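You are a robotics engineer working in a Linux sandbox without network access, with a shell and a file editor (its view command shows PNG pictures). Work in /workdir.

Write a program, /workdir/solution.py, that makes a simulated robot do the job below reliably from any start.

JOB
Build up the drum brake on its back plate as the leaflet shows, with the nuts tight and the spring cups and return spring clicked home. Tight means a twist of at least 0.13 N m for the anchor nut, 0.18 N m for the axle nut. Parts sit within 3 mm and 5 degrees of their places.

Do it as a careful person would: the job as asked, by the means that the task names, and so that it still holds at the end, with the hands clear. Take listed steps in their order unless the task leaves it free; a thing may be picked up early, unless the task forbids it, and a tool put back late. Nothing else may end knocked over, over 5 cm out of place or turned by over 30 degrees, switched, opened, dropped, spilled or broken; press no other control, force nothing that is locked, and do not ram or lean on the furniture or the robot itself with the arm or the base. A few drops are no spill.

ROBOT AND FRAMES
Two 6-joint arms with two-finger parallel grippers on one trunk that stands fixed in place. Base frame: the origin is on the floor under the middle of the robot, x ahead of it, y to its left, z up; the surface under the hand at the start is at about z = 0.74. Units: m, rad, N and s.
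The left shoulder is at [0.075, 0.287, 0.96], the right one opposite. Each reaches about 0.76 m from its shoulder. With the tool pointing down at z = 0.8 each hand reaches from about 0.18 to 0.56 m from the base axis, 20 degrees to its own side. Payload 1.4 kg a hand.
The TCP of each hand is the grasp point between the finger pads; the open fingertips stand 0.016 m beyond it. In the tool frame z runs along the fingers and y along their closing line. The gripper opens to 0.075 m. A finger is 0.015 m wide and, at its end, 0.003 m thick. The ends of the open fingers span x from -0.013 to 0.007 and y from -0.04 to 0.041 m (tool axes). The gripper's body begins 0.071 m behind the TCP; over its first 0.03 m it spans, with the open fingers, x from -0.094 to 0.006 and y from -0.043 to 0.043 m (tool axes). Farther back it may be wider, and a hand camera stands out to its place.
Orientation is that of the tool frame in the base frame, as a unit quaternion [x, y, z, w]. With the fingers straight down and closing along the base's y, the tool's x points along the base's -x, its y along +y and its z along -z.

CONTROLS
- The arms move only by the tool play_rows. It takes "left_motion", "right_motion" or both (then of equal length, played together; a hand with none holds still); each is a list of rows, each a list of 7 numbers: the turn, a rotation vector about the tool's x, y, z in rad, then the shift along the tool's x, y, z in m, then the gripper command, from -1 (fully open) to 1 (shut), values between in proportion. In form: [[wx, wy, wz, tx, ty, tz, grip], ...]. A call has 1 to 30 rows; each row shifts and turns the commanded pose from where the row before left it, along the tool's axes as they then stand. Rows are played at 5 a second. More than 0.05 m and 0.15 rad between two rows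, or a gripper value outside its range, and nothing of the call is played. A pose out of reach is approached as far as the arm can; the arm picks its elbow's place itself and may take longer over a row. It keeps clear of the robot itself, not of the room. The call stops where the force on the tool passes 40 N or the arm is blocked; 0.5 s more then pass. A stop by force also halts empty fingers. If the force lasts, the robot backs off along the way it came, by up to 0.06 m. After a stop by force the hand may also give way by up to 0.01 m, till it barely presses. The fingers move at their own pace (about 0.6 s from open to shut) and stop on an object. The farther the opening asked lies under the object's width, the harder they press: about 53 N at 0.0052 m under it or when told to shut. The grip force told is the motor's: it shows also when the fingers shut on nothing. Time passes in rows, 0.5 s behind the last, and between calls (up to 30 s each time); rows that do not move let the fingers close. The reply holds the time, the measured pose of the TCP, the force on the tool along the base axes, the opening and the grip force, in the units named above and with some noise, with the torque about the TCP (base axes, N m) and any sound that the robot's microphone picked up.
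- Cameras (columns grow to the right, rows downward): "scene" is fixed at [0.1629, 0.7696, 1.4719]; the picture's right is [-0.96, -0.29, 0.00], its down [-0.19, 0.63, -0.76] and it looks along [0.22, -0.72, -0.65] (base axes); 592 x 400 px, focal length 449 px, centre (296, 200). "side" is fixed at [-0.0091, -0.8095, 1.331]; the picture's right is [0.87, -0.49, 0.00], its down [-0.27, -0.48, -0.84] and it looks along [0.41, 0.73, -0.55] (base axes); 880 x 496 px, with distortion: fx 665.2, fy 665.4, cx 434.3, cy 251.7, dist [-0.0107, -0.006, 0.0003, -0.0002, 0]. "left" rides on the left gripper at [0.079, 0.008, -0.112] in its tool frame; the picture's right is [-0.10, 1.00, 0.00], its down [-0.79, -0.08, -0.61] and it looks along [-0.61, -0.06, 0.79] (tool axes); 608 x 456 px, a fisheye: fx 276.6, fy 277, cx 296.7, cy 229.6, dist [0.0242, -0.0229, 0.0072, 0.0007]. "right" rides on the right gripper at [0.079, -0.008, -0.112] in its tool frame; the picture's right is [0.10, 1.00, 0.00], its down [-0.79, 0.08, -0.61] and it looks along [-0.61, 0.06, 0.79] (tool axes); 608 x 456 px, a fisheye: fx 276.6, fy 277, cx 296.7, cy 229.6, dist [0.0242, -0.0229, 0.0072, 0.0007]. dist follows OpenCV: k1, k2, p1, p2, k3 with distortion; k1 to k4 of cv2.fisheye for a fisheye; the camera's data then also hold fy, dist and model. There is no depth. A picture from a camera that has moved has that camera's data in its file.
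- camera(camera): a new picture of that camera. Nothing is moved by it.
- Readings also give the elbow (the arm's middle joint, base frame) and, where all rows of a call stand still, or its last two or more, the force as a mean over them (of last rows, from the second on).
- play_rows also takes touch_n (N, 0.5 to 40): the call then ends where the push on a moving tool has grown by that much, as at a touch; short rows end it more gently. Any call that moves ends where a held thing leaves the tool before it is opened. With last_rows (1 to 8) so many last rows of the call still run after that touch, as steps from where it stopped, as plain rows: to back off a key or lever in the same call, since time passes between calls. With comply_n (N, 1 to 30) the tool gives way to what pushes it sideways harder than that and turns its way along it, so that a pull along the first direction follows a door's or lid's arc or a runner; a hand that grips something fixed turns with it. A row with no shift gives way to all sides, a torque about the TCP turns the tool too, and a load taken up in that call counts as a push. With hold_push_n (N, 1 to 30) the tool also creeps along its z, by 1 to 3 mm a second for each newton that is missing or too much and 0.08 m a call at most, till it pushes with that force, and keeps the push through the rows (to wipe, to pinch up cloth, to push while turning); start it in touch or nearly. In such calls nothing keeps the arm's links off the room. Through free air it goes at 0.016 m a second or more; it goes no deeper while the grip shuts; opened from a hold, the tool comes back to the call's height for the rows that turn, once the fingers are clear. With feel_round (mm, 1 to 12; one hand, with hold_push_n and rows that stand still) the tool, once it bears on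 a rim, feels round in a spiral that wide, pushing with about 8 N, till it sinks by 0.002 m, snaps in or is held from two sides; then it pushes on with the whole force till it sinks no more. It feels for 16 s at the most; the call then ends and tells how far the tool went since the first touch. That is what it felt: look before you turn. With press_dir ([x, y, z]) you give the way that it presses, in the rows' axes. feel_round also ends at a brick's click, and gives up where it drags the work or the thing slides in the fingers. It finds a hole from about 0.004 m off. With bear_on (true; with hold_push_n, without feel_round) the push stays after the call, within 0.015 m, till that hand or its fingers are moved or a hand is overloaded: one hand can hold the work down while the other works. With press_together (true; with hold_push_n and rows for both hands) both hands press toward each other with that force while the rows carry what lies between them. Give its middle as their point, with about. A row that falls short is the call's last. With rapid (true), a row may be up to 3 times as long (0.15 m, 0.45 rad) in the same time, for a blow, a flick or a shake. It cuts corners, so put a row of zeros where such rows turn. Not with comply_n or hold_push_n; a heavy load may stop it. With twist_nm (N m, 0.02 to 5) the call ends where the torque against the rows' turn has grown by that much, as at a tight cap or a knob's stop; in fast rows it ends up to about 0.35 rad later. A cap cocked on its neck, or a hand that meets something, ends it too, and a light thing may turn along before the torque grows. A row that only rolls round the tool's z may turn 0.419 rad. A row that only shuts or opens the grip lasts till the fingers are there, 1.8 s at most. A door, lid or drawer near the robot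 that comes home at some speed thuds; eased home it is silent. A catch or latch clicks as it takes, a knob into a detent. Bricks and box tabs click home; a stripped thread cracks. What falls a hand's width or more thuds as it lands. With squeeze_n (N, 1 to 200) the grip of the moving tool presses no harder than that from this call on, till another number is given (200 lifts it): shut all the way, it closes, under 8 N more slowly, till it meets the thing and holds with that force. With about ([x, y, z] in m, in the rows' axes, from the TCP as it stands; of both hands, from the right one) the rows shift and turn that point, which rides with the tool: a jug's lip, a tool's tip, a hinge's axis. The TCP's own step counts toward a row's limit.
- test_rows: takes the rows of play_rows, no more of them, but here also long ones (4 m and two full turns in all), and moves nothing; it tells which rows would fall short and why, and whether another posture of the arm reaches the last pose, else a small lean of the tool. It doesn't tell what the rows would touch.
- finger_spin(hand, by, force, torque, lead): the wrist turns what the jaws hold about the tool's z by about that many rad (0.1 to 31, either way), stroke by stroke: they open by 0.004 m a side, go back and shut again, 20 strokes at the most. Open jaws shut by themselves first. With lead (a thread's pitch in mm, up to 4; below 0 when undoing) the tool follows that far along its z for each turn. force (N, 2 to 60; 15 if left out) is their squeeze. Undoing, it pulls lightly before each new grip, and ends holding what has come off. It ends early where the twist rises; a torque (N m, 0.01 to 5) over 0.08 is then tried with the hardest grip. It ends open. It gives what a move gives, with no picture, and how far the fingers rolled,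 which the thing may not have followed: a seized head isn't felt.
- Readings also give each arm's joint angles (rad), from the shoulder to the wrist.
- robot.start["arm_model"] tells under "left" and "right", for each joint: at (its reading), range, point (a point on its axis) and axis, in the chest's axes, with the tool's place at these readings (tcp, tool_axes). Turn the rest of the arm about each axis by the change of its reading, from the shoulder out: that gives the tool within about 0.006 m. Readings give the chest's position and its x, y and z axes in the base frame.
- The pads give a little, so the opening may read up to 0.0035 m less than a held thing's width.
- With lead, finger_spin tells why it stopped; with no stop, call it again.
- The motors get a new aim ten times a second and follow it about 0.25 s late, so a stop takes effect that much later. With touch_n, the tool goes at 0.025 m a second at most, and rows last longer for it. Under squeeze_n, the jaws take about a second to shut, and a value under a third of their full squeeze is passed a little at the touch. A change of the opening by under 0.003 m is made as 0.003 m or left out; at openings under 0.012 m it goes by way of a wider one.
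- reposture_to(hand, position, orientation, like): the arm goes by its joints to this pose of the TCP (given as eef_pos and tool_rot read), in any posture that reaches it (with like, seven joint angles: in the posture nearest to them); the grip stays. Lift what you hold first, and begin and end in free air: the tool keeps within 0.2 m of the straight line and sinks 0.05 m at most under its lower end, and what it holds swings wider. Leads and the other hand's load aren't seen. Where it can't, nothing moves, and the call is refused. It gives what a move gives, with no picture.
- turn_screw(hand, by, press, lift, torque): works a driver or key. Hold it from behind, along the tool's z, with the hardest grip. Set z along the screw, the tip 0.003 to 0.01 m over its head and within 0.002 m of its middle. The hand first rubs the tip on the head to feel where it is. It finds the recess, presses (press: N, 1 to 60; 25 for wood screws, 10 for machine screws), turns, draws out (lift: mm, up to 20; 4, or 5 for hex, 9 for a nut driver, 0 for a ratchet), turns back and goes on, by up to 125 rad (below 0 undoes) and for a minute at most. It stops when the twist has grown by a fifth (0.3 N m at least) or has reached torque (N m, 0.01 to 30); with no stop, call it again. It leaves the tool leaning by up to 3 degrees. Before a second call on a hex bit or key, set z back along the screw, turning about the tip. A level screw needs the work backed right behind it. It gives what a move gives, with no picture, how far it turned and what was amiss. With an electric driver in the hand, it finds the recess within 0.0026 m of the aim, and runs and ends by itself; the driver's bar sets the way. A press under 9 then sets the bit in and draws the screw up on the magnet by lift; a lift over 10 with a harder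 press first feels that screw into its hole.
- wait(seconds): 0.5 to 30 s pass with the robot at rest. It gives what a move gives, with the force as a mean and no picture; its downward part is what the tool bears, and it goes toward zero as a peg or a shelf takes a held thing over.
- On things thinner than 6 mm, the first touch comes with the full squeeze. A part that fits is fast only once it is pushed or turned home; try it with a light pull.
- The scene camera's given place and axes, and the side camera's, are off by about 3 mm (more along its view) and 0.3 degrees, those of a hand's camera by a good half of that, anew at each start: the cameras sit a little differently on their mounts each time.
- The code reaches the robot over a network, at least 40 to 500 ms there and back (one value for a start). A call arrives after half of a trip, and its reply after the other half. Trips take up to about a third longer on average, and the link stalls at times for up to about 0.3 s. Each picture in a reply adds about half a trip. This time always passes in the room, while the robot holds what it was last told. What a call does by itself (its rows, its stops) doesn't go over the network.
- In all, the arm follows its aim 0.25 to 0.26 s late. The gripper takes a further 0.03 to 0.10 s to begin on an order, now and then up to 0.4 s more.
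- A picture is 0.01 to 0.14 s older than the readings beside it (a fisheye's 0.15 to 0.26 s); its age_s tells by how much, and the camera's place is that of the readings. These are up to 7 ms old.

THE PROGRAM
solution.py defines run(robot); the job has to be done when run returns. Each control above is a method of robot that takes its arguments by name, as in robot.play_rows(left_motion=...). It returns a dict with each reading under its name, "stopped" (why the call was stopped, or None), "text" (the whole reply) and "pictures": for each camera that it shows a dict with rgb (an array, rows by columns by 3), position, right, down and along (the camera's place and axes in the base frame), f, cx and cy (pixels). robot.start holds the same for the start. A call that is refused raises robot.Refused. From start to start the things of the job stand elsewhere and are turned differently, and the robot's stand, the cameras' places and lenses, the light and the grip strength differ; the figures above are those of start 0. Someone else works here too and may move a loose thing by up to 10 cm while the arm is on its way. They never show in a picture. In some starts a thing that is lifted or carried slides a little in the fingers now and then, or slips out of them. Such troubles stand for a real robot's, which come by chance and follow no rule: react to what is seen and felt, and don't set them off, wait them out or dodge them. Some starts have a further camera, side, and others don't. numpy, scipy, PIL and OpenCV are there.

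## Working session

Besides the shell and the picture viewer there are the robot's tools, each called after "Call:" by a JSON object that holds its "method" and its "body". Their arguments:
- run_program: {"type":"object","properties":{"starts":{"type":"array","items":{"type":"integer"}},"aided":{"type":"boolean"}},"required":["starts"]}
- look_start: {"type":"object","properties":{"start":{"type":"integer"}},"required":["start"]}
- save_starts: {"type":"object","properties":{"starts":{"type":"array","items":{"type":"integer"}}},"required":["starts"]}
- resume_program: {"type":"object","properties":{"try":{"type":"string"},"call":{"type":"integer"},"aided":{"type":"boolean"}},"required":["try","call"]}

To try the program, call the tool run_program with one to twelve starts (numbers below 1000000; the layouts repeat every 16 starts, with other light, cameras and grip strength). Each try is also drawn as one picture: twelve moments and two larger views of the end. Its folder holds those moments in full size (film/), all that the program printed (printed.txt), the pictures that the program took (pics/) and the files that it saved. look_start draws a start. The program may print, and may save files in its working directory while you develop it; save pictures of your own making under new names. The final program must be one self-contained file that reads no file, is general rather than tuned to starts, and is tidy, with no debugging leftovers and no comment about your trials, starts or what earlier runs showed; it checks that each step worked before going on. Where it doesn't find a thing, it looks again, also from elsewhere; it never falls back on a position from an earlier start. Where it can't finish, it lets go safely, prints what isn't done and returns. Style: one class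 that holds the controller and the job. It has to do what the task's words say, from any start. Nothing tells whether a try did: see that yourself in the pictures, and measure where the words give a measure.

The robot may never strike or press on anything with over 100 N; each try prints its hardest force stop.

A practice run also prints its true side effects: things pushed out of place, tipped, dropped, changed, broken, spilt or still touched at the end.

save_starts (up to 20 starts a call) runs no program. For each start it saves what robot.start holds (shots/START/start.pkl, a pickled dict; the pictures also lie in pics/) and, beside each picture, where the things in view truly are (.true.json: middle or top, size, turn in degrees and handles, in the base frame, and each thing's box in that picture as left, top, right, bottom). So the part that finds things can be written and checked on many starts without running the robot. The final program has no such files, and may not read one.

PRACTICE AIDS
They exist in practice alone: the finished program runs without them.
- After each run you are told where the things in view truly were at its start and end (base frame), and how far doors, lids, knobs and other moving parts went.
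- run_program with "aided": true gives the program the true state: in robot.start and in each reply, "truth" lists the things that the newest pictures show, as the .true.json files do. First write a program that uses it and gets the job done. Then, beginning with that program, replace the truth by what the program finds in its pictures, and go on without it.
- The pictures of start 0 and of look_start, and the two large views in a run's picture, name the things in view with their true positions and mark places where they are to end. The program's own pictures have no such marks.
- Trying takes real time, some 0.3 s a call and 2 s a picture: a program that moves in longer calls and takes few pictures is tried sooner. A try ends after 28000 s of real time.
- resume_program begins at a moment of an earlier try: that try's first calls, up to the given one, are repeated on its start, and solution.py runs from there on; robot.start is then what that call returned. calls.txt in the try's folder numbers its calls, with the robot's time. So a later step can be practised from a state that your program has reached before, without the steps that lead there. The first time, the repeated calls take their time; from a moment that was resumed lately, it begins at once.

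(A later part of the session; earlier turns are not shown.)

```bash
cd /workdir; cat src/40_calib.py src/50_move.py
```

```text
    # ------------------------------------------------------------------ calibration

    def calibrate_mount(self, hand, views):
        """Finds where the camera sits from the outlines of the open fingers."""
        lines = [(np.array(line) + [0, FULL_OPENING / 2 / MM, 0]) * [1, side, 1] for line in FINGER_LINES for side in (1, -1)]
        fingers = Record(shape=self.rods(*[(0, line) for line in lines]), pose=np.eye(4))
        bare = [Record(rgb=view.rgb, lens=view.lens, pose=hand.given_mount, free=view.lit, fields=None) for view in views]
        found = self.fit([fingers], bare, np.eye(4), np.r_[np.full(3, 2 * MM), np.zeros(3)], (5, 3, 2, 1.2, 1))
        self.note("mount", hand.name, found.state[:3] / MM, found.score)  #dev
        if found.score > 0.2:
            hand.mount = self.inverse(found.move) @ hand.given_mount

    def search_plane(self, view, shape, pose, offsets, span):
        """Moves a shape over a level plane, by each offset and then a span of pixels; gives the best fit."""
        trials = []
        for offset in offsets:
            body = Record(shape=shape, pose=self.frame((*offset[:2], 0)) @ pose @ self.frame(turn=(0, 0, offset[2])))
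            edges = self.visible_edges(view, [body])
            if len(edges.points) > 20:
                score, shift = self.best_shifts(view, edges, span)[0]
                axes = self.frame(body.pose[:3, 3])
                body.pose[:2, 3] += np.linalg.lstsq(self.edge_slopes(view, edges, axes)[:, :2], edges.normals @ shift)[0]
                trials.append((score, body))
        fits = []
        for _, body in sorted(trials, key=lambda trial: -trial[0])[:4]:
            found = self.fit([body], [view], self.frame(body.pose[:3, 3]), np.array([0.01, 0.01, 0.001, 0, 0, 0.02]), (4, 3, 2, 1.2))
            fits.append((found.score * found.amount, found.move @ body.pose))
        return max(fits, key=lambda entry: entry[0], default=(0, pose))

    def find_plate(self):
        """Places the back plate roughly from the fixed camera."""
        view = self.make_view(self.robot.camera(camera="scene")["pictures"]["scene"])
        offsets = [(x, y, 0) for x in np.arange(0.3, 0.76, 0.05) for y in np.arange(-0.25, 0.26, 0.05)]
        score, self.plate.pose = self.search_plane(view, self.plate.shape, self.frame((0, 0, TABLE_GUESS + PLATE_HEIGHT)), offsets, 16)
        self.plate.pose[:3, :3] = np.eye(3)
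        self.plate_guess = self.plate.pose[:3, 3].copy()
        self.note("plate", score, self.plate_guess)  #dev

    def sight_plate(self, view, span=0, others=(), boards=()):
        """Fits a view's pose to the plate and what is mounted on it; a good fit is kept for the arm's model."""
        bodies = [self.plate, *self.mounted, *boards]
        edges = self.visible_edges(view, bodies, others)
        if edges.weights.sum() < 120:
            return None
        pose, starts = view.pose, [np.zeros(6)]
        if span:
            peaks = []
            for roll in np.arange(-(span // 15), span // 15 + 1) * 2.5 * DEG:
                view.pose = pose @ self.frame(turn=(0, 0, -roll))
                for score, shift in self.best_shifts(view, self.visible_edges(view, bodies, others), span, 3):
                    peaks.append((score, np.r_[0, 0, 0, -shift[1] / view.lens.fy, shift[0] / view.lens.fx, roll]))
            view.pose, starts = pose, [start for _, start in sorted(peaks, key=lambda peak: -peak[0])[:1 + span // 8]]
        spread = np.repeat([2 * MM + span * 0.15 * MM, (0.4 + span * 0.08) * DEG], 3)
        reaches = (6, 4, 3, 2, 1.2, 0.8) if span else (2.5, 1.5, 1, 0.8)
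        found = max((self.fit(bodies, [view], pose, spread, reaches, others, start) for start in starts), key=lambda fit: fit.score)
        self.note("sight", view.hand.name, found.score, found.amount, found.state[:3] / MM, found.state[3:] / DEG)  #dev
        if found.score < 0.2:
            return None
        scatter = np.linalg.inv(found.information + np.eye(6)) + np.diag(np.repeat([0.4 * MM, 0.08 * DEG], 3) ** 2)
        return Record(hand=view.hand, joints=view.joints, lag=view.lag, information=found.information, score=found.score,
                      camera=self.inverse(self.plate.pose) @ self.inverse(found.move) @ pose,
                      whiten=np.linalg.cholesky(np.linalg.inv(scatter)).T)

    def calibrate_arms(self, sightings, free_plate):
        """Fits both arms' joint errors, and if asked the plate's place, to sightings of the plate."""
        arm_mean = np.r_[np.zeros(6), 0, 0.8, -0.5, 0, 0, 0, np.full(6, -0.17)] * DEG
        arm_spread = np.r_[np.full(6, 3.0), 0.2, 0.5, 0.5, 0.4, 0.4, 0.2, np.full(6, 0.08)] * DEG
        now = np.r_[self.plate.pose[:3, 3], self.twist(self.plate.pose)[5]]
        mean = np.r_[arm_mean, arm_mean, np.r_[self.plate_guess, 0] if free_plate else now]
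        spread = np.r_[arm_spread, arm_spread, np.array([0.008, 0.008, 0.002, 0.05]) * (1 if free_plate else 1e-4)]

        def misfits(scaled):
            values = mean + scaled * spread
            plate, rows = self.frame(values[36:39], (0, 0, values[39])), []
            for hand, model in zip(self.hands, values[:36].reshape(2, 18)):
                own = [sighting for sighting in sightings if sighting.hand is hand]
                if own:
                    joints, lag = np.array([s.joints for s in own]), np.array([s.lag for s in own])
                    cameras = self.forward(hand, joints + self.joint_error(model, joints, lag)) @ hand.mount
                    gaps = np.linalg.inv(plate @ np.array([s.camera for s in own])) @ cameras
                    gaps = np.c_[gaps[:, :3, 3], Rotation.from_matrix(gaps[:, :3, :3]).as_rotvec()]
                    rows.append(np.einsum("nij,nj->ni", np.array([s.whiten for s in own]), gaps))
            return np.vstack(rows).ravel()

        scaled = (np.r_[self.hands[0].model, self.hands[1].model, now] - mean) / spread
        for _ in range(3):
            misfit = misfits(scaled)
            slopes = np.array([misfits(scaled + step) - misfit for step in np.eye(len(scaled)) * 1e-4]).T / 1e-4
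            weights = np.ones(len(misfit))
            for _ in range(6):
                step = -np.linalg.solve(slopes.T @ (slopes * weights[:, None]) + np.eye(len(scaled)),
                                        slopes.T @ (weights * misfit) + scaled)
                weights = np.repeat(1 / (1 + ((misfit + slopes @ step).reshape(-1, 6) ** 2).sum(1) / 20), 6)
            scaled = scaled + step
        values = mean + scaled * spread
        self.hands[0].model, self.hands[1].model = values[:36].reshape(2, 18)
        self.plate.pose = self.frame(values[36:39], (0, 0, values[39]))
        self.note("calibrated", len(sightings), np.median(20 / weights - 20), values[36:], values[:6] / DEG, values[18:24] / DEG)  #dev

    def repose(self, view):
        """Gives an earlier view the pose that the arm's present model gives it."""
        hand = view.hand
        view.pose = self.forward(hand, view.joints + self.joint_error(hand.model, view.joints, view.lag)) @ hand.mount

    def calibrate(self, views):
        """Calibrates both arms from views, the one with most of the plate in it first."""
        for view in views:
            self.repose(view)
        views = sorted(views, key=lambda view: -self.visible_edges(view, [self.plate]).weights.sum())
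        for spans in ((60, 30, 20, 12), (8,)):
            sightings = []
            for view in views:
                self.repose(view)
                known = sum(sighting.hand is view.hand for sighting in sightings)
                sighting = self.sight_plate(view, spans[min(known, len(spans) - 1)])
                view.fields = None
                if sighting:
                    sightings.append(sighting)
                    if len(spans) > 1:
                        self.calibrate_arms(sightings, True)
            if sightings:
                self.calibrate_arms(sightings, True)
        self.sightings = sightings
        for view in views:
            self.repose(view)

    # ------------------------------------------------------------------ moving clear of things

    def table_height(self):
        return self.plate.pose[2, 3] - PLATE_HEIGHT

    def obstacles(self, *but):
        fixed = [Record(shape=self.shapes[kind], pose=self.plate.pose) for kind in ("stand", "leaflet")]
        return [body for body in (self.plate, *fixed, *self.boards, *self.mounted, *self.loose)
                if not any(body is other for other in but)]

    def arm_balls(self, hand, joints, opening, load=None):
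        """Balls that fill a hand, its forearm and what it holds: centres per posture, radii, and which are fingers."""
        fingers = self.finger_balls(opening)
        balls = np.vstack([fingers, hand.balls] + ([] if load is None else [load]))
        pose, elbow, pitch_point, roll_point = self.linkage(hand, joints)
        centres = balls[:, :3] @ np.swapaxes(pose[..., :3, :3], -1, -2) + pose[..., None, :3, 3]
        outward = pitch_point - hand.shoulder
        across = np.cross(UP, outward) / np.linalg.norm(outward[..., :2], axis=-1, keepdims=True)
        motor = roll_point + np.cross(across, roll_point - pitch_point)
        links = np.stack([motor, pitch_point] + [elbow + (pitch_point - elbow) * share for share in (0, 0.25, 0.5, 0.75)], -2)
        radii = np.r_[balls[:, 3], 0.045, np.full(5, 0.055)]
        return np.concatenate([centres, links], -2), radii, np.arange(len(radii)) < len(fingers)

    def gaps(self, hand, joints, opening, bodies, load=None, limit=0.03, alone=False):
        """Per posture and ball, the room left to the table, the bodies, the trunk and the other arm."""
        centres, radii, fingers = self.arm_balls(hand, joints, opening, load)
        room = np.empty(centres.shape[:-1])
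        for group, largest in ((radii <= 0.02, 0.02), (radii > 0.02, 0.055)):
            room[..., group] = self.distance(bodies, centres[..., group, :], limit + largest)
        room = np.minimum(room, centres[..., 2] - self.table_height())
        room = np.minimum(room, np.hypot(np.maximum(centres[..., 0] - 0.07, 0), np.maximum(np.abs(centres[..., 1]) - 0.12, 0)))
        other = self.other(hand)
        theirs, their_radii, _ = self.arm_balls(other, self.true_joints(other), other.opening)
        large = their_radii > 0.006
        if not alone and np.linalg.norm(centres[..., -6:, None, :] - theirs[-6:], axis=-1).min() < 0.45:
            for centre, radius in zip(theirs[large], their_radii[large]):
                room = np.minimum(room, np.linalg.norm(centres - centre, axis=-1) - radius - 0.02)
        return np.minimum(room - radii, limit), fingers

    def other(self, hand):
        return self.hands[hand is self.hands[0]]

    def load_balls(self, hand):
        """Small balls along the outlines of what the hand holds, in the tool frame."""
        if hand.held is None:
            return None
        balls = hand.held.shape.balls
        balls = balls[::max(1, len(balls) // 90)]
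        return np.c_[self.carry(hand.grip, balls[:, :3]), balls[:, 3]]

    def raised(self, hand, pose, rise):
        """Joint angles along a way up from a pose that draws back toward the shoulder where reach runs out."""
        back = (hand.shoulder - pose[:3, 3]) * [1, 1, 0]
        steps = np.arange(0, 0.2, 0.004)[:, None] * back / np.linalg.norm(back)
        way = []
        for height in np.linspace(0, rise, int(rise / 0.02) + 2):
            joints = self.solve(hand, self.frames(pose[:3, 3] + UP * height + steps, pose[:3, :3]))
            way.append(joints[np.argmax(np.minimum(self.slack(joints), 0.1)) if height else 0])
        return np.array(way)

    def route(self, hand, pose):
        """Rows of true joint angles to a pose: up, across and down, as low as leaves room."""
        start, bodies, load = self.tool_pose(hand), self.obstacles(), self.load_balls(hand)
        best = None
        for level in (0, *np.arange(0.84, 1.05, 0.03)):
            up, down = (self.raised(hand, end, max(level - end[2, 3], 0)) for end in (start, pose))
            across = np.linspace(up[-1], down[-1], 25)
            room = self.gaps(hand, np.vstack([up, across, down[::-1]]), hand.opening, bodies, load)[0].min(1)
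            ends = np.r_[room[:len(up)] - min(room[0] - 0.003, 0.012), room[-len(down):] - min(room[-1] - 0.003, 0.012)]
            travelled = np.linalg.norm(np.diff(self.forward(hand, across)[:, :3], axis=0) * [0.1, 0.1, 0.1, 1], axis=(1, 2)).sum()
            merit = min(room[len(up):-len(down)].min() - min(0.025, 0.004 + 0.3 * travelled), ends.min())
            if best is None or merit > best[0] + 0.001:
                best = merit, up, down
            if merit >= 0:
                break
        merit, up, down = best
        self.note("route", hand.name, merit / MM, level)  #dev
        legs = [(up, 0.45), (np.array([up[-1], down[-1]]), 1.0), (down[::-1], 0.45)]
        rows = [self.spaced(hand, corners, pace) for corners, pace in legs if np.abs(corners[0] - corners[-1]).max() > 1e-4]
        return np.vstack([*rows, down[:1]])

    def led(self, hand, rows):
        """Commands for rows of true joint angles, each joint led by its dead band in the way that it moves."""
        aims = self.aim_for(hand, rows)
        speed = np.diff(np.vstack([hand.joints, aims]), axis=0)
        lead, leads = np.clip((hand.command - hand.joints) / PLAY, -1, 1), []
        for step in speed:
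            lead = np.clip(lead + step / (0.3 * DEG), -0.9, 0.9)
            leads.append(lead * PLAY)
        return aims + leads

    def within_row_limits(self, hand, rows):
        """The rows, with more put between those that lie too far apart."""
        rows = np.vstack([hand.command, rows])
        poses = self.forward(hand, rows)
        shifts = np.linalg.norm(np.diff(poses[:, :3, 3], axis=0), axis=1) / 0.048
        turns = np.linalg.norm(np.diff(poses[:, :3, :3], axis=0), axis=(1, 2)) / np.sqrt(2) / 0.143
        counts = np.maximum(shifts, turns).astype(int) + 1
        return np.vstack([np.linspace(a, b, count + 1)[1:] for a, b, count in zip(rows, rows[1:], counts)])

    def travel(self, hand, pose, exact=True):
        """Goes to a pose by a free way; exactly, or within a few millimetres."""
        hand.local = np.zeros(6)
        rows = self.led(hand, self.route(hand, pose))
        if exact:
            self.settle(hand, pose, lead=rows)
        else:
            self.play((hand, np.vstack([rows, rows[-1:], rows[-1:]])))

    def stance(self, hand, x, out, z, heading, tilt):
        """A tool pose given for either hand alike: out and heading count toward the hand's own side."""
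        return self.frame((x, -hand.side * out, z), self.tool_turn(-hand.side * heading * DEG, tilt * DEG))

    def move_both(self, poses):
        """Moves both hands at once, high over the table."""
        tracks = []
        for hand, pose in zip(self.hands, poses):
            hand.local = np.zeros(6)
            rows = self.led(hand, self.spaced(hand, np.array([self.true_joints(hand), self.solve(hand, pose)])))
            tracks.append((hand, np.vstack([rows] + [rows[-1:]] * 3)))
        self.play(*tracks)

    def park(self, hand):
        pose = self.stance(hand, *PARKED)
        if np.linalg.norm(self.tool_pose(hand)[:3, 3] - pose[:3, 3]) > 0.04:
            self.travel(hand, pose, exact=False)

    def survey(self):
        """Pictures of the whole table from both hands, which keep apart by going round in opposite senses."""
        views = []
        for number, stances in enumerate(zip(SURVEY, SURVEY[::-1])):
            for hand in self.hands:
                hand.opening = FULL_OPENING if number < 3 else 0.0
            self.move_both([self.stance(hand, *stance) for hand, stance in zip(self.hands, stances)])
            views += [self.look(hand) for hand in self.hands]
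        return views

    def get_bearings(self):
        """Finds the plate and calibrates the cameras and arms; gives the views of the table."""
        self.move_both([self.stance(hand, *PARKED) for hand in self.hands])
        self.find_plate()
        views = self.survey()
        for hand in self.hands:
            self.calibrate_mount(hand, [view for view in views if view.hand is hand and view.width > FULL_OPENING - MM])
        for view in views:
            self.mask_gripper(view)
        self.calibrate(views)
        self.move_both([self.stance(hand, *PARKED) for hand in self.hands])
        for hand in self.hands:
            views += self.circle_plate(hand)
            self.park(hand)
        self.calibrate_arms(self.sightings, True)
        for view in views:
            self.repose(view)
        return views

    def circle_plate(self, hand):
        """Close views of the plate from several sides."""
        centre, views = self.plate.pose[:3, 3], []
        bearing = np.arctan2(*(centre - hand.shoulder)[1::-1])
        for turn, tilt in ((-50, 20), (0, 40), (0, 5), (50, 20)):
            heading = bearing + turn * DEG
            backs = np.arange(0.0, 0.2, 0.01)[:, None] * [np.cos(bearing), np.sin(bearing), 0]
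            poses = self.frames(centre + UP * 0.135 - backs, self.tool_turn(heading, tilt * DEG))
            reachable = np.flatnonzero(self.slack(self.solve(hand, poses)) > 0.12)
            if len(reachable):
                self.travel(hand, poses[reachable[0]])
                views.append(self.look(hand))
                sighting = self.sight_plate(views[-1], 10)
                views[-1].fields = None
                self.sightings += [sighting] if sighting else []
        return views
```

```bash
cd /workdir; cat src/60_find.py src/65_stock.py
```

```text
    # ------------------------------------------------------------------ finding the parts

    def body(self, kind, pose):
        return Record(kind=kind, shape=self.shapes[kind], pose=pose, score=0.0, seen=False, odds={})

    def middle(self, body):
        return self.carry(body.pose, body.shape.centre)

    def lowest(self, body):
        return (self.carry(body.pose, body.shape.balls[:, :3])[:, 2] - body.shape.balls[:, 3]).min()

    def laid(self, kind, turn, spot, floor):
        """A part with that turn and its middle over a spot, standing on a level floor."""
        body = self.body(kind, self.frame(turn=turn))
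        body.pose[:3, 3] = np.r_[spot[:2] - self.middle(body)[:2], floor - self.lowest(body)]
        return body

    def rest_turns(self, kind, step, tilts=None):
        """The turns in which a part may lie, a step of yaw (degrees) apart."""
        traits, turns = KINDS[kind], []
        for tilt in tilts or traits.rests:
            span = (180 if traits.reversible and tilt == 90 else 360) if tilt % 180 else 360 / (traits.order or 360)
            turns += [self.spin(2, yaw * DEG) @ self.spin(1, tilt * DEG) for yaw in np.arange(0, span - 0.1, step)]
        return turns

    def clearest(self, views, body, count):
        """The views that show most of a body, and largest."""
        points, others = self.carry(body.pose, body.shape.balls[::len(body.shape.balls) // 16, :3]), self.obstacles(body)
        ranked = []
        for view in views:
            sight = view.pose[:3, 3] - self.middle(body)
            if np.linalg.norm(sight) < 0.55:
                seen = self.sample(view.free, self.project(view, points), cv2.INTER_NEAREST) > 0
                seen[seen] = ~self.hidden(others, points[seen] + UP * 2 * MM, view.pose[:3, 3]) if seen.any() else []
                if seen.mean() > 0.4:
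                    ranked.append((seen.mean() ** 2 * sight[2] / np.linalg.norm(sight) ** 3, view))
        return [view for _, view in sorted(ranked, key=lambda entry: -entry[0])[:count]]

    def refine(self, body, views, shift, rise, tilt, yaw, reaches, others=()):
        """Fits a body's pose to views, within the given spreads."""
        found = self.fit([body], views, self.frame(self.middle(body)), np.array([shift, shift, rise, tilt, tilt, yaw]), reaches, others)
        body.pose, body.score, body.amount = found.move @ body.pose, found.score, found.amount
        return body

    def edge_maps(self, views):
        """The edges of the views laid on level planes, 10 mm apart, as maps of edge direction."""
        x0, x1, y0, y1 = WORK_AREA
        size = round((x1 - x0) / MAP_CELL), round((y1 - y0) / MAP_CELL)
        maps, cover = np.zeros((7, *size, 2), np.float32), np.full(size, 0.2, np.float32)
        coarse = np.stack(np.meshgrid(np.linspace(x0, x1, 70), np.linspace(y0, y1, 130), [self.table_height()], indexing="ij"), -1)[:, :, 0]
        for view in views:
            eye, field = view.pose[:3, 3], self.edge_fields(view).direction
            view.fields = None
            rows, columns = np.nonzero(np.hypot(field[..., 0], field[..., 1]) > 0.3)
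            strength = field[rows, columns, 0] + 1j * field[rows, columns, 1]
            pixels, normal = np.c_[columns, rows].astype(float), np.angle(strength) / 2
            rays, next_rays = (self.sight_lines(view, at) for at in (pixels, pixels + np.c_[np.sin(normal), -np.cos(normal)]))
            steep = rays[:, 2] < -0.5
            slopes, next_slopes = (ray[steep, :2] / -ray[steep, 2:] for ray in (rays, next_rays))
            step = (next_slopes - slopes) @ [1, 1j]
            votes = np.abs(strength[steep]) * step ** 2 / np.abs(step) * rays[steep, 2] ** 4
            for level, layer in enumerate(maps):
                drop = eye[2] - self.table_height() - level * 10 * MM
                cells = np.round((eye[:2] + slopes * drop - [x0, y0]) / MAP_CELL).astype(int)
                inside = np.all((cells >= 0) & (cells < size), axis=1)
                np.add.at(layer, tuple(cells[inside].T), np.c_[votes.real, votes.imag][inside] * drop / MAP_CELL)
            cosine = (eye - coarse)[..., 2] / np.linalg.norm(eye - coarse, axis=-1)
            seen = self.sample(view.free, self.project(view, coarse), cv2.INTER_NEAREST) * (cosine > 0.5) * cosine ** 4
            cover += cv2.resize(seen, size[::-1])
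        return [np.clip(cv2.GaussianBlur(layer, (0, 0), 1.3) / cover[..., None], -0.5, 0.5) for layer in maps]

    def sweep(self, maps, bodies, count, allowed=None):
        """Slides each of the bodies over the edge maps; gives those that match best, moved to their places."""
        x0, _, y0, _ = WORK_AREA
        best, which = np.full(maps[0].shape[:2], -1.0, np.float32), np.zeros(maps[0].shape[:2], int)
        for number, body in enumerate(bodies):
            middle = self.middle(body)
            points, directions, _ = self.contour(body, middle + UP * 50)
            shown = ~self.hidden([body], points, middle + UP * 50) & (np.abs(directions[:, 2]) < 0.5)
            votes = (directions[:, :2] @ [1, 1j]) ** 2 / shown.sum()
            cells = np.round((points - middle)[:, :2] / MAP_CELL).astype(int)
            levels = np.clip(np.round((points[:, 2] - self.table_height()) / (10 * MM)), 0, 6).astype(int)
            half, total = np.abs(cells).max(0), 0
            for level in np.flatnonzero(np.bincount(levels[shown]) > 0.15 * shown.sum()):
                kernel, chosen = np.zeros((*(2 * half + 1), 2), np.float32), shown & (levels == level)
                np.add.at(kernel, tuple((cells[chosen] + half).T), np.c_[votes.real, votes.imag][chosen])
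                total = total + cv2.matchTemplate(np.pad(maps[level], [half[[0, 0]], half[[1, 1]], (0, 0)]), kernel, cv2.TM_CCORR)
            which[total > best] = number
            best = np.maximum(best, total)
        peaks = np.argwhere(best >= cv2.dilate(best, np.ones((9, 9))))
        peaks = [peak for peak in peaks[np.argsort(-best[tuple(peaks.T)])] if allowed is None or allowed(peak * MAP_CELL + [x0, y0])]
        found = []
        for peak in peaks[:count]:
            body = bodies[which[tuple(peak)]]
            found.append(self.body(body.kind, self.frame((*(peak * MAP_CELL + [x0, y0] - self.middle(body)[:2]), 0)) @ body.pose))
        return found

    def find_boards(self, views, maps):
        """Places the two boards, and has the arms' models agree with them."""
        self.boards = []
        for side, kind in zip(SIDES, ("left board", "right board")):
            trials = [self.laid(kind, (0, 0, yaw * DEG), np.zeros(2), self.table_height()) for yaw in np.arange(-12, 12.1, 1.5)]
            trials = self.sweep(maps, trials, 3, lambda spot: 0.2 < side * (spot[1] - self.plate.pose[1, 3]) < 0.4)
            for trial in trials:
                self.refine(trial, self.clearest(views, trial, 5), 5 * MM, 0.01 * MM, 0, 0.02, (4, 3, 2, 1.2))
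            self.boards.append(max(trials, key=lambda trial: trial.score))
            self.note("board", self.boards[-1].score, self.twist(self.inverse(self.plate.pose) @ self.boards[-1].pose) * 1000)  #dev
            self.forget_fields(views)
        for _ in range(2):
            sightings = [self.sight_plate(view, 4, boards=self.boards) for view in views]
            self.sightings = [sighting for sighting in sightings if sighting]
            self.forget_fields(views)
            self.calibrate_arms(self.sightings, False)
            for view in views:
                self.repose(view)
            for board in self.boards:
                self.refine(board, self.clearest(views, board, 7), 5 * MM, 0.01 * MM, 0, 0.02, (2, 1.2))
                self.forget_fields(views)
                self.note("board", board.score, self.twist(self.inverse(self.plate.pose) @ board.pose) * 1000)  #dev
        self.anchor(views)

    def anchor(self, views):
        """Corrects the views' poses by the plate and the boards in them."""
        for view in views:
            sighting = self.sight_plate(view, boards=self.boards)
            view.pose, view.fields = self.plate.pose @ sighting.camera if sighting else view.pose, None

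    @staticmethod
    def forget_fields(views):
        for view in views:
            view.fields = None

    def find_large(self, kind, views, maps):
        """Fits of a large part at the likeliest places for it, best first."""
        floor = self.table_height() + BOARD_HEIGHT * (1.2 if kind == "link" else 0.7)
        trials = [self.laid(kind, turn, np.zeros(2), floor) for turn in self.rest_turns(kind, 5)]
        fits = []
        for body in self.sweep(maps, trials, 5, lambda spot: np.linalg.norm(spot - self.plate.pose[:2, 3]) > 0.1):
            chosen = self.clearest(views, body, 4)
            if chosen:
                for reaches in ((7, 5, 3), (3, 2, 1.2, 0.8)):
                    self.refine(body, chosen, 8 * MM, 10 * MM, 0.08, 0.08, reaches, self.obstacles())
                fits.append(body)
                self.note("large", kind, self.middle(body), body.score)  #dev
            self.forget_fields(views)
        return sorted(fits, key=lambda body: -body.score)

    def find_return_spring(self, views):
        """Fits of the return spring, in each way that it may lie, to the red streaks in the views; best first."""
        streaks, fits = [], []
        for view in views:
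            red, green, blue = np.moveaxis(cv2.GaussianBlur(view.rgb, (0, 0), 0.8) + 4.0, -1, 0)
            mask = ((red > 1.6 * np.maximum(green, blue)) & (red > 50) & (view.free > 0)).astype(np.uint8)
            count, labels, stats, _ = cv2.connectedComponentsWithStats(cv2.morphologyEx(mask, cv2.MORPH_OPEN, np.ones((4, 4))))
            for label in 1 + np.flatnonzero(stats[1:, cv2.CC_STAT_AREA] > 150):
                rays, eye = self.sight_lines(view, np.argwhere(labels == label)[:, ::-1]), view.pose[:3, 3]
                points = eye + rays * (self.table_height() + 0.015 - eye[2]) / np.minimum(rays[:, 2:], -0.1)
                axes = np.linalg.eigh(np.cov(points[:, :2].T))[1].T[::-1]
                low, high = np.percentile(points[:, :2] @ axes.T, (1, 99), axis=0)
                if 0.05 < (high - low)[0] < 0.17 and (high - low)[1] < 0.03 and rays[:, 2].mean() < -0.6:
                    spot = np.r_[(low + high) / 2 @ axes, points[0, 2]]
                    whole = np.exp(-((high - low)[0] / 0.015 - 5.6) ** 2) + 0.3
                    streaks.append((-rays[:, 2].mean() * whole / np.linalg.norm(spot - eye), view, spot, np.arctan2(*axes[0, ::-1])))
        for _, view, spot, bearing in sorted(streaks, key=lambda streak: -streak[0])[:2]:
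            for roll in np.arange(0, 360, 45) * DEG:
                body = self.body("return spring", self.frame(spot, self.spin(2, bearing + np.pi / 2) @ self.spin(1, roll)))
                self.snap(body, view, 0.012)
                self.refine(body, [view], 4 * MM, 8 * MM, 0.1, 0.1, (3, 2, 1.2), self.obstacles())
                chosen = [view] + self.clearest([other for other in views if other is not view], body, 3)
                fits.append(self.triangulate(body, chosen, self.obstacles(), 0.15))
                self.note("large", "spring", self.middle(body), roll / DEG, np.arccos(body.pose[2, 2]) / DEG, body.score)  #dev
            self.forget_fields(views)
        return sorted(fits, key=lambda body: -body.score)

    def snap(self, body, view, span):
        """Shifts a body on its level, within a span, to where it matches a view best; gives how well."""
        edges, middle = self.visible_edges(view, [body]), self.middle(body)
        if edges.weights.sum() < 8:
            return 0.0
        match, shift = self.best_shifts(view, edges, span * view.lens.fx / np.linalg.norm(middle - view.pose[:3, 3]))[0]
        body.pose[:2, 3] += np.linalg.lstsq(self.edge_slopes(view, edges, self.frame(middle))[:, :2], edges.normals @ shift)[0]
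        return match / (edges.weights.sum() + 10)

    def colour_at(self, view, pixels):
        red, green, blue = self.sample(view.rgb, pixels).T + 4.0
        shares = {"red": np.mean(red > 1.65 * np.maximum(green, blue)), "blue": np.mean(blue > 1.45 * red),
                  "brass": np.mean((blue < 0.42 * red) & (green > 0.6 * red)), "grey": 0.2}
        return max(shares, key=shares.get)

    def blobs(self, views, known):
        """Places where something small, and not yet known, stands out from its ground; the plainest first."""
        x0, x1, y0, y1 = WORK_AREA
        grid = np.stack(np.meshgrid(np.arange(x0, x1, MAP_CELL), np.arange(y0, y1, MAP_CELL), [0.0], indexing="ij"), -1)[:, :, 0]
        grid[..., 2] = self.floor_under(grid, [self.plate, *self.boards, *self.mounted]) + 7 * MM
        total, cover = np.zeros(grid.shape[:2]), np.zeros(grid.shape[:2])
        for view in views:
            eye = view.pose[:3, 3]
            cosine = (eye - grid)[..., 2] / np.linalg.norm(eye - grid, axis=-1)
            seen = cosine > 0.62
            pixels = self.project(view, grid[seen])
            size = int(0.024 * view.lens.fx / (eye[2] - self.table_height())) * 2 + 1
            red, green, blue = np.moveaxis(np.log(cv2.GaussianBlur(view.rgb, (0, 0), 0.8) + 10.0), -1, 0)
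            tint, light = (np.clip(image, 0, 255).astype(np.uint8) for image in ((blue - red) * 80 + 160, green * 70 - 150))
            odd = np.maximum(np.abs(tint - cv2.medianBlur(tint, size).astype(np.float32)) - 5,
                             0.6 * (light - cv2.medianBlur(light, size).astype(np.float32)) - 10)
            weight = np.zeros(seen.shape)
            weight[seen] = self.sample(view.free & (1 - self.silhouettes(view, known)), pixels, cv2.INTER_NEAREST)
            weight *= cosine ** 5 / (eye[2] - self.table_height()) ** 2
            total[seen] += weight[seen] * self.sample(np.clip(odd / 20, 0, 1), pixels)
            cover += weight
        odd = cv2.GaussianBlur(total / (cover + 0.5), (0, 0), 2.2)
        odd -= cv2.GaussianBlur(odd, (0, 0), 5) * 0.7
        self.odd = odd  #dev
        peaks = (odd >= cv2.dilate(odd, np.ones((7, 7)))) & (odd > BLOB_FLOOR)
        order = np.argsort(-odd[peaks])
        return list(zip(odd[peaks][order], grid[peaks][order]))

    def floor_under(self, points, bodies):
        """The height of the table, or of the broad level faces of the bodies, under each point."""
        floor = np.full(points.shape[:-1], self.table_height())
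        for body in bodies:
            prism = body.shape.prisms[0] if body.shape.prisms else None
            if prism and prism.radius > 0.06:
                over = self.outline_distance(prism, self.carry(self.inverse(body.pose), points * [1, 1, 0] + UP * body.pose[2, 3])) < 0
                floor[over] = np.maximum(floor[over], body.pose[2, 3] + prism.high)
        return floor

    def silhouettes(self, view, bodies):
        """A mask of the bodies in a view, with a thin margin, but without the broad faces that things may lie on."""
        mask = np.zeros_like(view.free)
        for body in bodies:
            loose = any(body is other for other in self.loose)
            patches = [] if body.shape.prisms else [ball[:3] + ball[3] * np.vstack([np.eye(3), -np.eye(3)]) for ball in body.shape.balls]
            for prism in body.shape.prisms:
                if loose or prism.radius < 0.06:
                    low, high = (np.c_[prism.loops[0], np.full(len(prism.loops[0]), level)] for level in (prism.low, prism.high))
                    patches += [high, *np.stack([low, high, np.roll(high, 1, 0), np.roll(low, 1, 0)], 1)]
            if patches:
                pixels = self.project(view, self.carry(body.pose, np.vstack(patches))).round().astype(np.int32)
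                for patch in np.split(pixels, np.cumsum([len(patch) for patch in patches])[:-1]):
                    cv2.fillPoly(mask, [patch if body.shape.prisms else cv2.convexHull(patch)], 1)
        return cv2.dilate(mask, np.ones((5, 5)))

    def guesses(self, view, spot, kinds, others, tilts=None):
        """For the likeliest kinds and ways of lying, the best fit near a spot in one view."""
        trials, best = [], {}
        for kind in kinds:
            span = max(0.008, 0.4 * (self.shapes[kind].high - self.shapes[kind].low).max())
            for turn in self.rest_turns(kind, 15 if KINDS[kind].order else 22.5, tilts):
                body = self.laid(kind, turn, spot, spot[2] - 8 * MM)
                body.pose[:3, 3] += self.along_sight(view, spot, self.middle(body)[2]) - self.middle(body)
                trials.append((self.snap(body, view, span), (kind, round(turn[2, 2], 1)), body))
        for _, manner, body in sorted(trials, key=lambda trial: -trial[0]):
            best.setdefault(manner, body)
        return [self.refine(body, [view], 3 * MM, 3 * MM, 0.03, 0.2, (2, 1.2, 0.8), others) for body in list(best.values())[:6]]

    @staticmethod
    def along_sight(view, point, height):
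        sight = point - view.pose[:3, 3]
        return point + sight * (height - point[2]) / sight[2]

    def triangulate(self, body, views, others, tilt=0.03):
        """Slides a body along the first view's line of sight to where the other views bear it out."""
        middle = self.middle(body)
        places = np.array([self.along_sight(views[0], middle, middle[2] + rise) for rise in np.arange(-0.016, 0.0161, 0.001)])
        support = np.zeros(len(places))
        for view in views[1:]:
            edges = self.visible_edges(view, [body], others)
            if len(edges.points):
                support += self.edge_support(view, edges, self.project(view, places) - self.project(view, middle), 1.0) @ edges.weights
        if support.max() > 0:
            body.pose = self.frame(places[np.argmax(support)] - middle) @ body.pose
        return self.refine(body, views, 3 * MM, 4 * MM, tilt, 0.1, (2, 1.2, 0.8), others)

    def find_small(self, views, spot, kinds, tilts=None):
        """Rival fits of small parts near a spot, best first."""
        probe = self.laid("cup", np.eye(3), spot, spot[2] - 7 * MM)
        chosen, known = self.clearest(views, probe, 4), self.obstacles()
        if not chosen:
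            return []
        rings = np.vstack([self.arc(radius) for radius in (2.5, 5, 7.5)]) * MM
        colour = self.colour_at(chosen[0], self.project(chosen[0], spot + np.c_[rings, np.zeros(len(rings))]))
        rivals = self.guesses(chosen[0], spot, [kind for kind in kinds if KINDS[kind].colour == colour], known, tilts)
        rivals = [self.triangulate(body, chosen, known) for body in rivals if body.score > 0.12]
        return sorted(rivals, key=lambda body: -body.score)


    # ------------------------------------------------------------------ keeping stock

    def lacking(self):
        """The kinds of which not all are mounted yet."""
        return [kind for kind, traits in KINDS.items() if sum(part.kind == kind for part in self.mounted) < traits.count]

    def take_stock(self, views):
        """Lists the loose parts that views of the whole table show."""
        self.loose, maps = [], self.edge_maps(views)
        fits = [fit for kind in LARGE if kind in self.lacking()
                for fit in (self.find_return_spring(views) if kind == "return spring" else self.find_large(kind, views, maps))]
        for fit in sorted(fits, key=lambda fit: -fit.score):
            taken = any(fit.kind == part.kind or self.overlap(fit, part) for part in self.loose)
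            if fit.score > 0.2 and not taken:
                fit.odds = {fit.kind: fit.score}
                self.loose.append(fit)
        self.add_small(views, self.blobs(views, self.obstacles())[:32])
        for part in self.loose:  #dev
            self.note("stock", part.kind, self.middle(part), np.arccos(min(1, part.pose[2, 2])) / DEG, {k: round(float(v), 2) for k, v in part.odds.items()})  #dev

    def overlap(self, body, other):
        """Whether two fits claim the same room."""
        points = self.carry(body.pose, body.shape.balls[::3, :3])
        return np.mean(self.distance([other], points) < 3 * MM) > 0.35

    def add_small(self, views, blobs, tilts=None):
        """Adds what lies at each blob to the loose parts, with the odds of its being each kind."""
        kinds = [kind for kind in self.lacking() if kind not in LARGE or kind == "camshaft"]
        for _, spot in blobs:
            rivals = self.find_small(views, spot, kinds, tilts) if self.distance(self.loose, spot[None])[0] > 5 * MM else []
            for rival in rivals:
                floor = self.floor_under(self.middle(rival)[None], [self.plate, *self.boards])[0]
                rival.score -= np.clip(abs(self.lowest(rival) - floor - (rival.kind == "washer") * 4 * MM) / MM - 5, 0, 10) * 0.02
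            if rivals:
                best = max(rivals, key=lambda rival: rival.score)
                best.odds = {rival.kind: rival.score for rival in sorted(rivals, key=lambda rival: rival.score)}
                if best.score > 0.08 and not any(self.overlap(best, part) for part in self.loose):
                    self.loose.append(best)
            if len(views) > 6 and sum(view.fields is not None for view in views) > 8:
                self.forget_fields(views)

    def close_view(self, hand, body, side):
        """A close picture of a body, taken from one side of the line from the shoulder."""
        point, size = self.middle(body), np.linalg.norm(body.shape.high - body.shape.low)
        turns, tilts, backs, depths = (grid.ravel() for grid in np.meshgrid(
            np.arange(-10, 61, 10) * DEG, np.arange(0, 46, 5) * DEG, (0.02, 0.04), np.array([0.04, 0.06, 0.09]) + 0.25 * size))
        axes = self.tool_turn(np.arctan2(*(point - hand.shoulder)[1::-1]) + side * turns, tilts)
        poses = self.frames(point - np.einsum("nij,nj->ni", axes, np.c_[backs + 0.1 * size, 0 * backs, depths]), axes)
        eyes, others = self.carry(hand.mount, np.zeros(3)) @ np.swapaxes(axes, 1, 2) + poses[:, :3, 3], self.obstacles(body)
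        costs = self.strain(hand, poses, hand.opening, self.obstacles()) + self.strain(hand, self.frame(-UP * 0.012) @ poses, hand.opening, self.obstacles())
        costs += np.linalg.norm(eyes - point, axis=1) * 12 + np.abs(turns - 40 * DEG)
        for index in np.argsort(costs)[:np.isfinite(costs).sum()]:
            if self.hidden(others, self.carry(body.pose, body.shape.balls[::9, :3]) + UP * 3 * MM, eyes[index]).mean() < 0.15:
                self.travel(hand, poses[index], exact=False)
                return [self.look(hand)]
        return []

    def inspect(self, part):
        """Takes a close look at a listed part from two sides, and lists instead what is there."""
        point = self.middle(part)
        hand = min(self.hands, key=lambda hand: np.linalg.norm(hand.shoulder - point))
        self.park(self.other(hand))
        self.tag = "inspect " + part.kind  #dev
        hand.opening = FULL_OPENING
        views = [view for side in SIDES for view in self.close_view(hand, part, side)]
        self.loose = [other for other in self.loose if other is not part and (
            other.seen or other.kind in LARGE or np.linalg.norm(self.middle(other) - point) > 0.03)]
        known = len(self.loose)
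        if views and part.kind in LARGE:
            self.loose += self.refit_large(part, views)
        if views and len(self.loose) == known:
            near = [blob for blob in self.blobs(views, self.obstacles()) if np.linalg.norm(blob[1] - point) < 0.035]
            self.add_small(views, sorted(near, key=lambda blob: np.linalg.norm(blob[1] - point) * 10 - blob[0]) + [(0, point)])
        found = [other for other in self.loose[known:] if other.score > 0.22]
        self.loose = self.loose[:known] + found
        for other in found:
            other.seen, other.views, other.odds = True, views, {other.kind: 1.0}
            self.level(other)
            self.note("inspected", other.kind, self.middle(other), np.arccos(min(1, other.pose[2, 2])) / DEG, other.score, self.lowest(other) - self.table_height())  #dev
        self.forget_fields(views)
        return found

    def refit_large(self, part, views):
        """The best close fit of a large part, or of what it may have been mistaken for, if it is good."""
        if part.kind == "return spring":
            return [fit for fit in self.find_return_spring(views)[:1] if fit.score > 0.22]
        trials = [part]
        if "shoe" in part.kind:
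            trials.append(self.body("left shoe" if part.kind == "right shoe" else "right shoe", part.pose @ self.frame(turn=(0, 0, np.pi))))
        for trial in trials:
            self.snap(trial, views[0], 0.006)
            self.refine(trial, views, 5 * MM, 5 * MM, 0.05, 0.1, (5, 3, 2, 1.2, 0.8), self.obstacles())
        return [fit for fit in sorted(trials, key=lambda fit: -fit.score)[:1] if fit.score > 0.25]

    def level(self, part):
        """Sets a part that was found nearly at rest exactly so."""
        rest, fall = self.resting(part.kind, part.pose[:3, :3])
        if KINDS[part.kind].reversible and part.pose[2, 2] < 0:
            part.pose = part.pose @ self.likenesses(part.kind)[len(self.likenesses(part.kind)) // 2]
        if fall < (2 if "shoe" in part.kind else 5) and rest != 75:
            middle = self.middle(part)
            part.pose = self.settled(part, rest).pose
            part.pose[:3, 3] += middle - self.middle(part)

    def fetch(self, kind, place):
        """Finds a loose part of a kind and makes sure of it from close by; looks over the table again if need be."""
        for patience in (2, 4, 8):
            for _ in range(patience):
                likely = [part for part in self.loose if kind in part.odds]
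                if not likely:
                    break
                part = max(likely, key=lambda part: part.odds[kind] + 0.2 * (part.kind == kind)
                           - 0.3 * np.linalg.norm(self.middle(part) - place.pose[:3, 3]) + 0.2 * abs(part.pose[2, 2]))
                for found in [part] if part.seen else self.inspect(part):
                    if found.kind == kind:
                        return found
            if patience < 8:
                self.take_stock(self.resurvey())
        return None

    def resurvey(self):
        for hand in self.hands:
            self.park(hand)
        self.tag = "resurvey"  #dev
        views = self.survey()
        self.move_both([self.stance(hand, *PARKED) for hand in self.hands])
        self.anchor(views)
        return views
```

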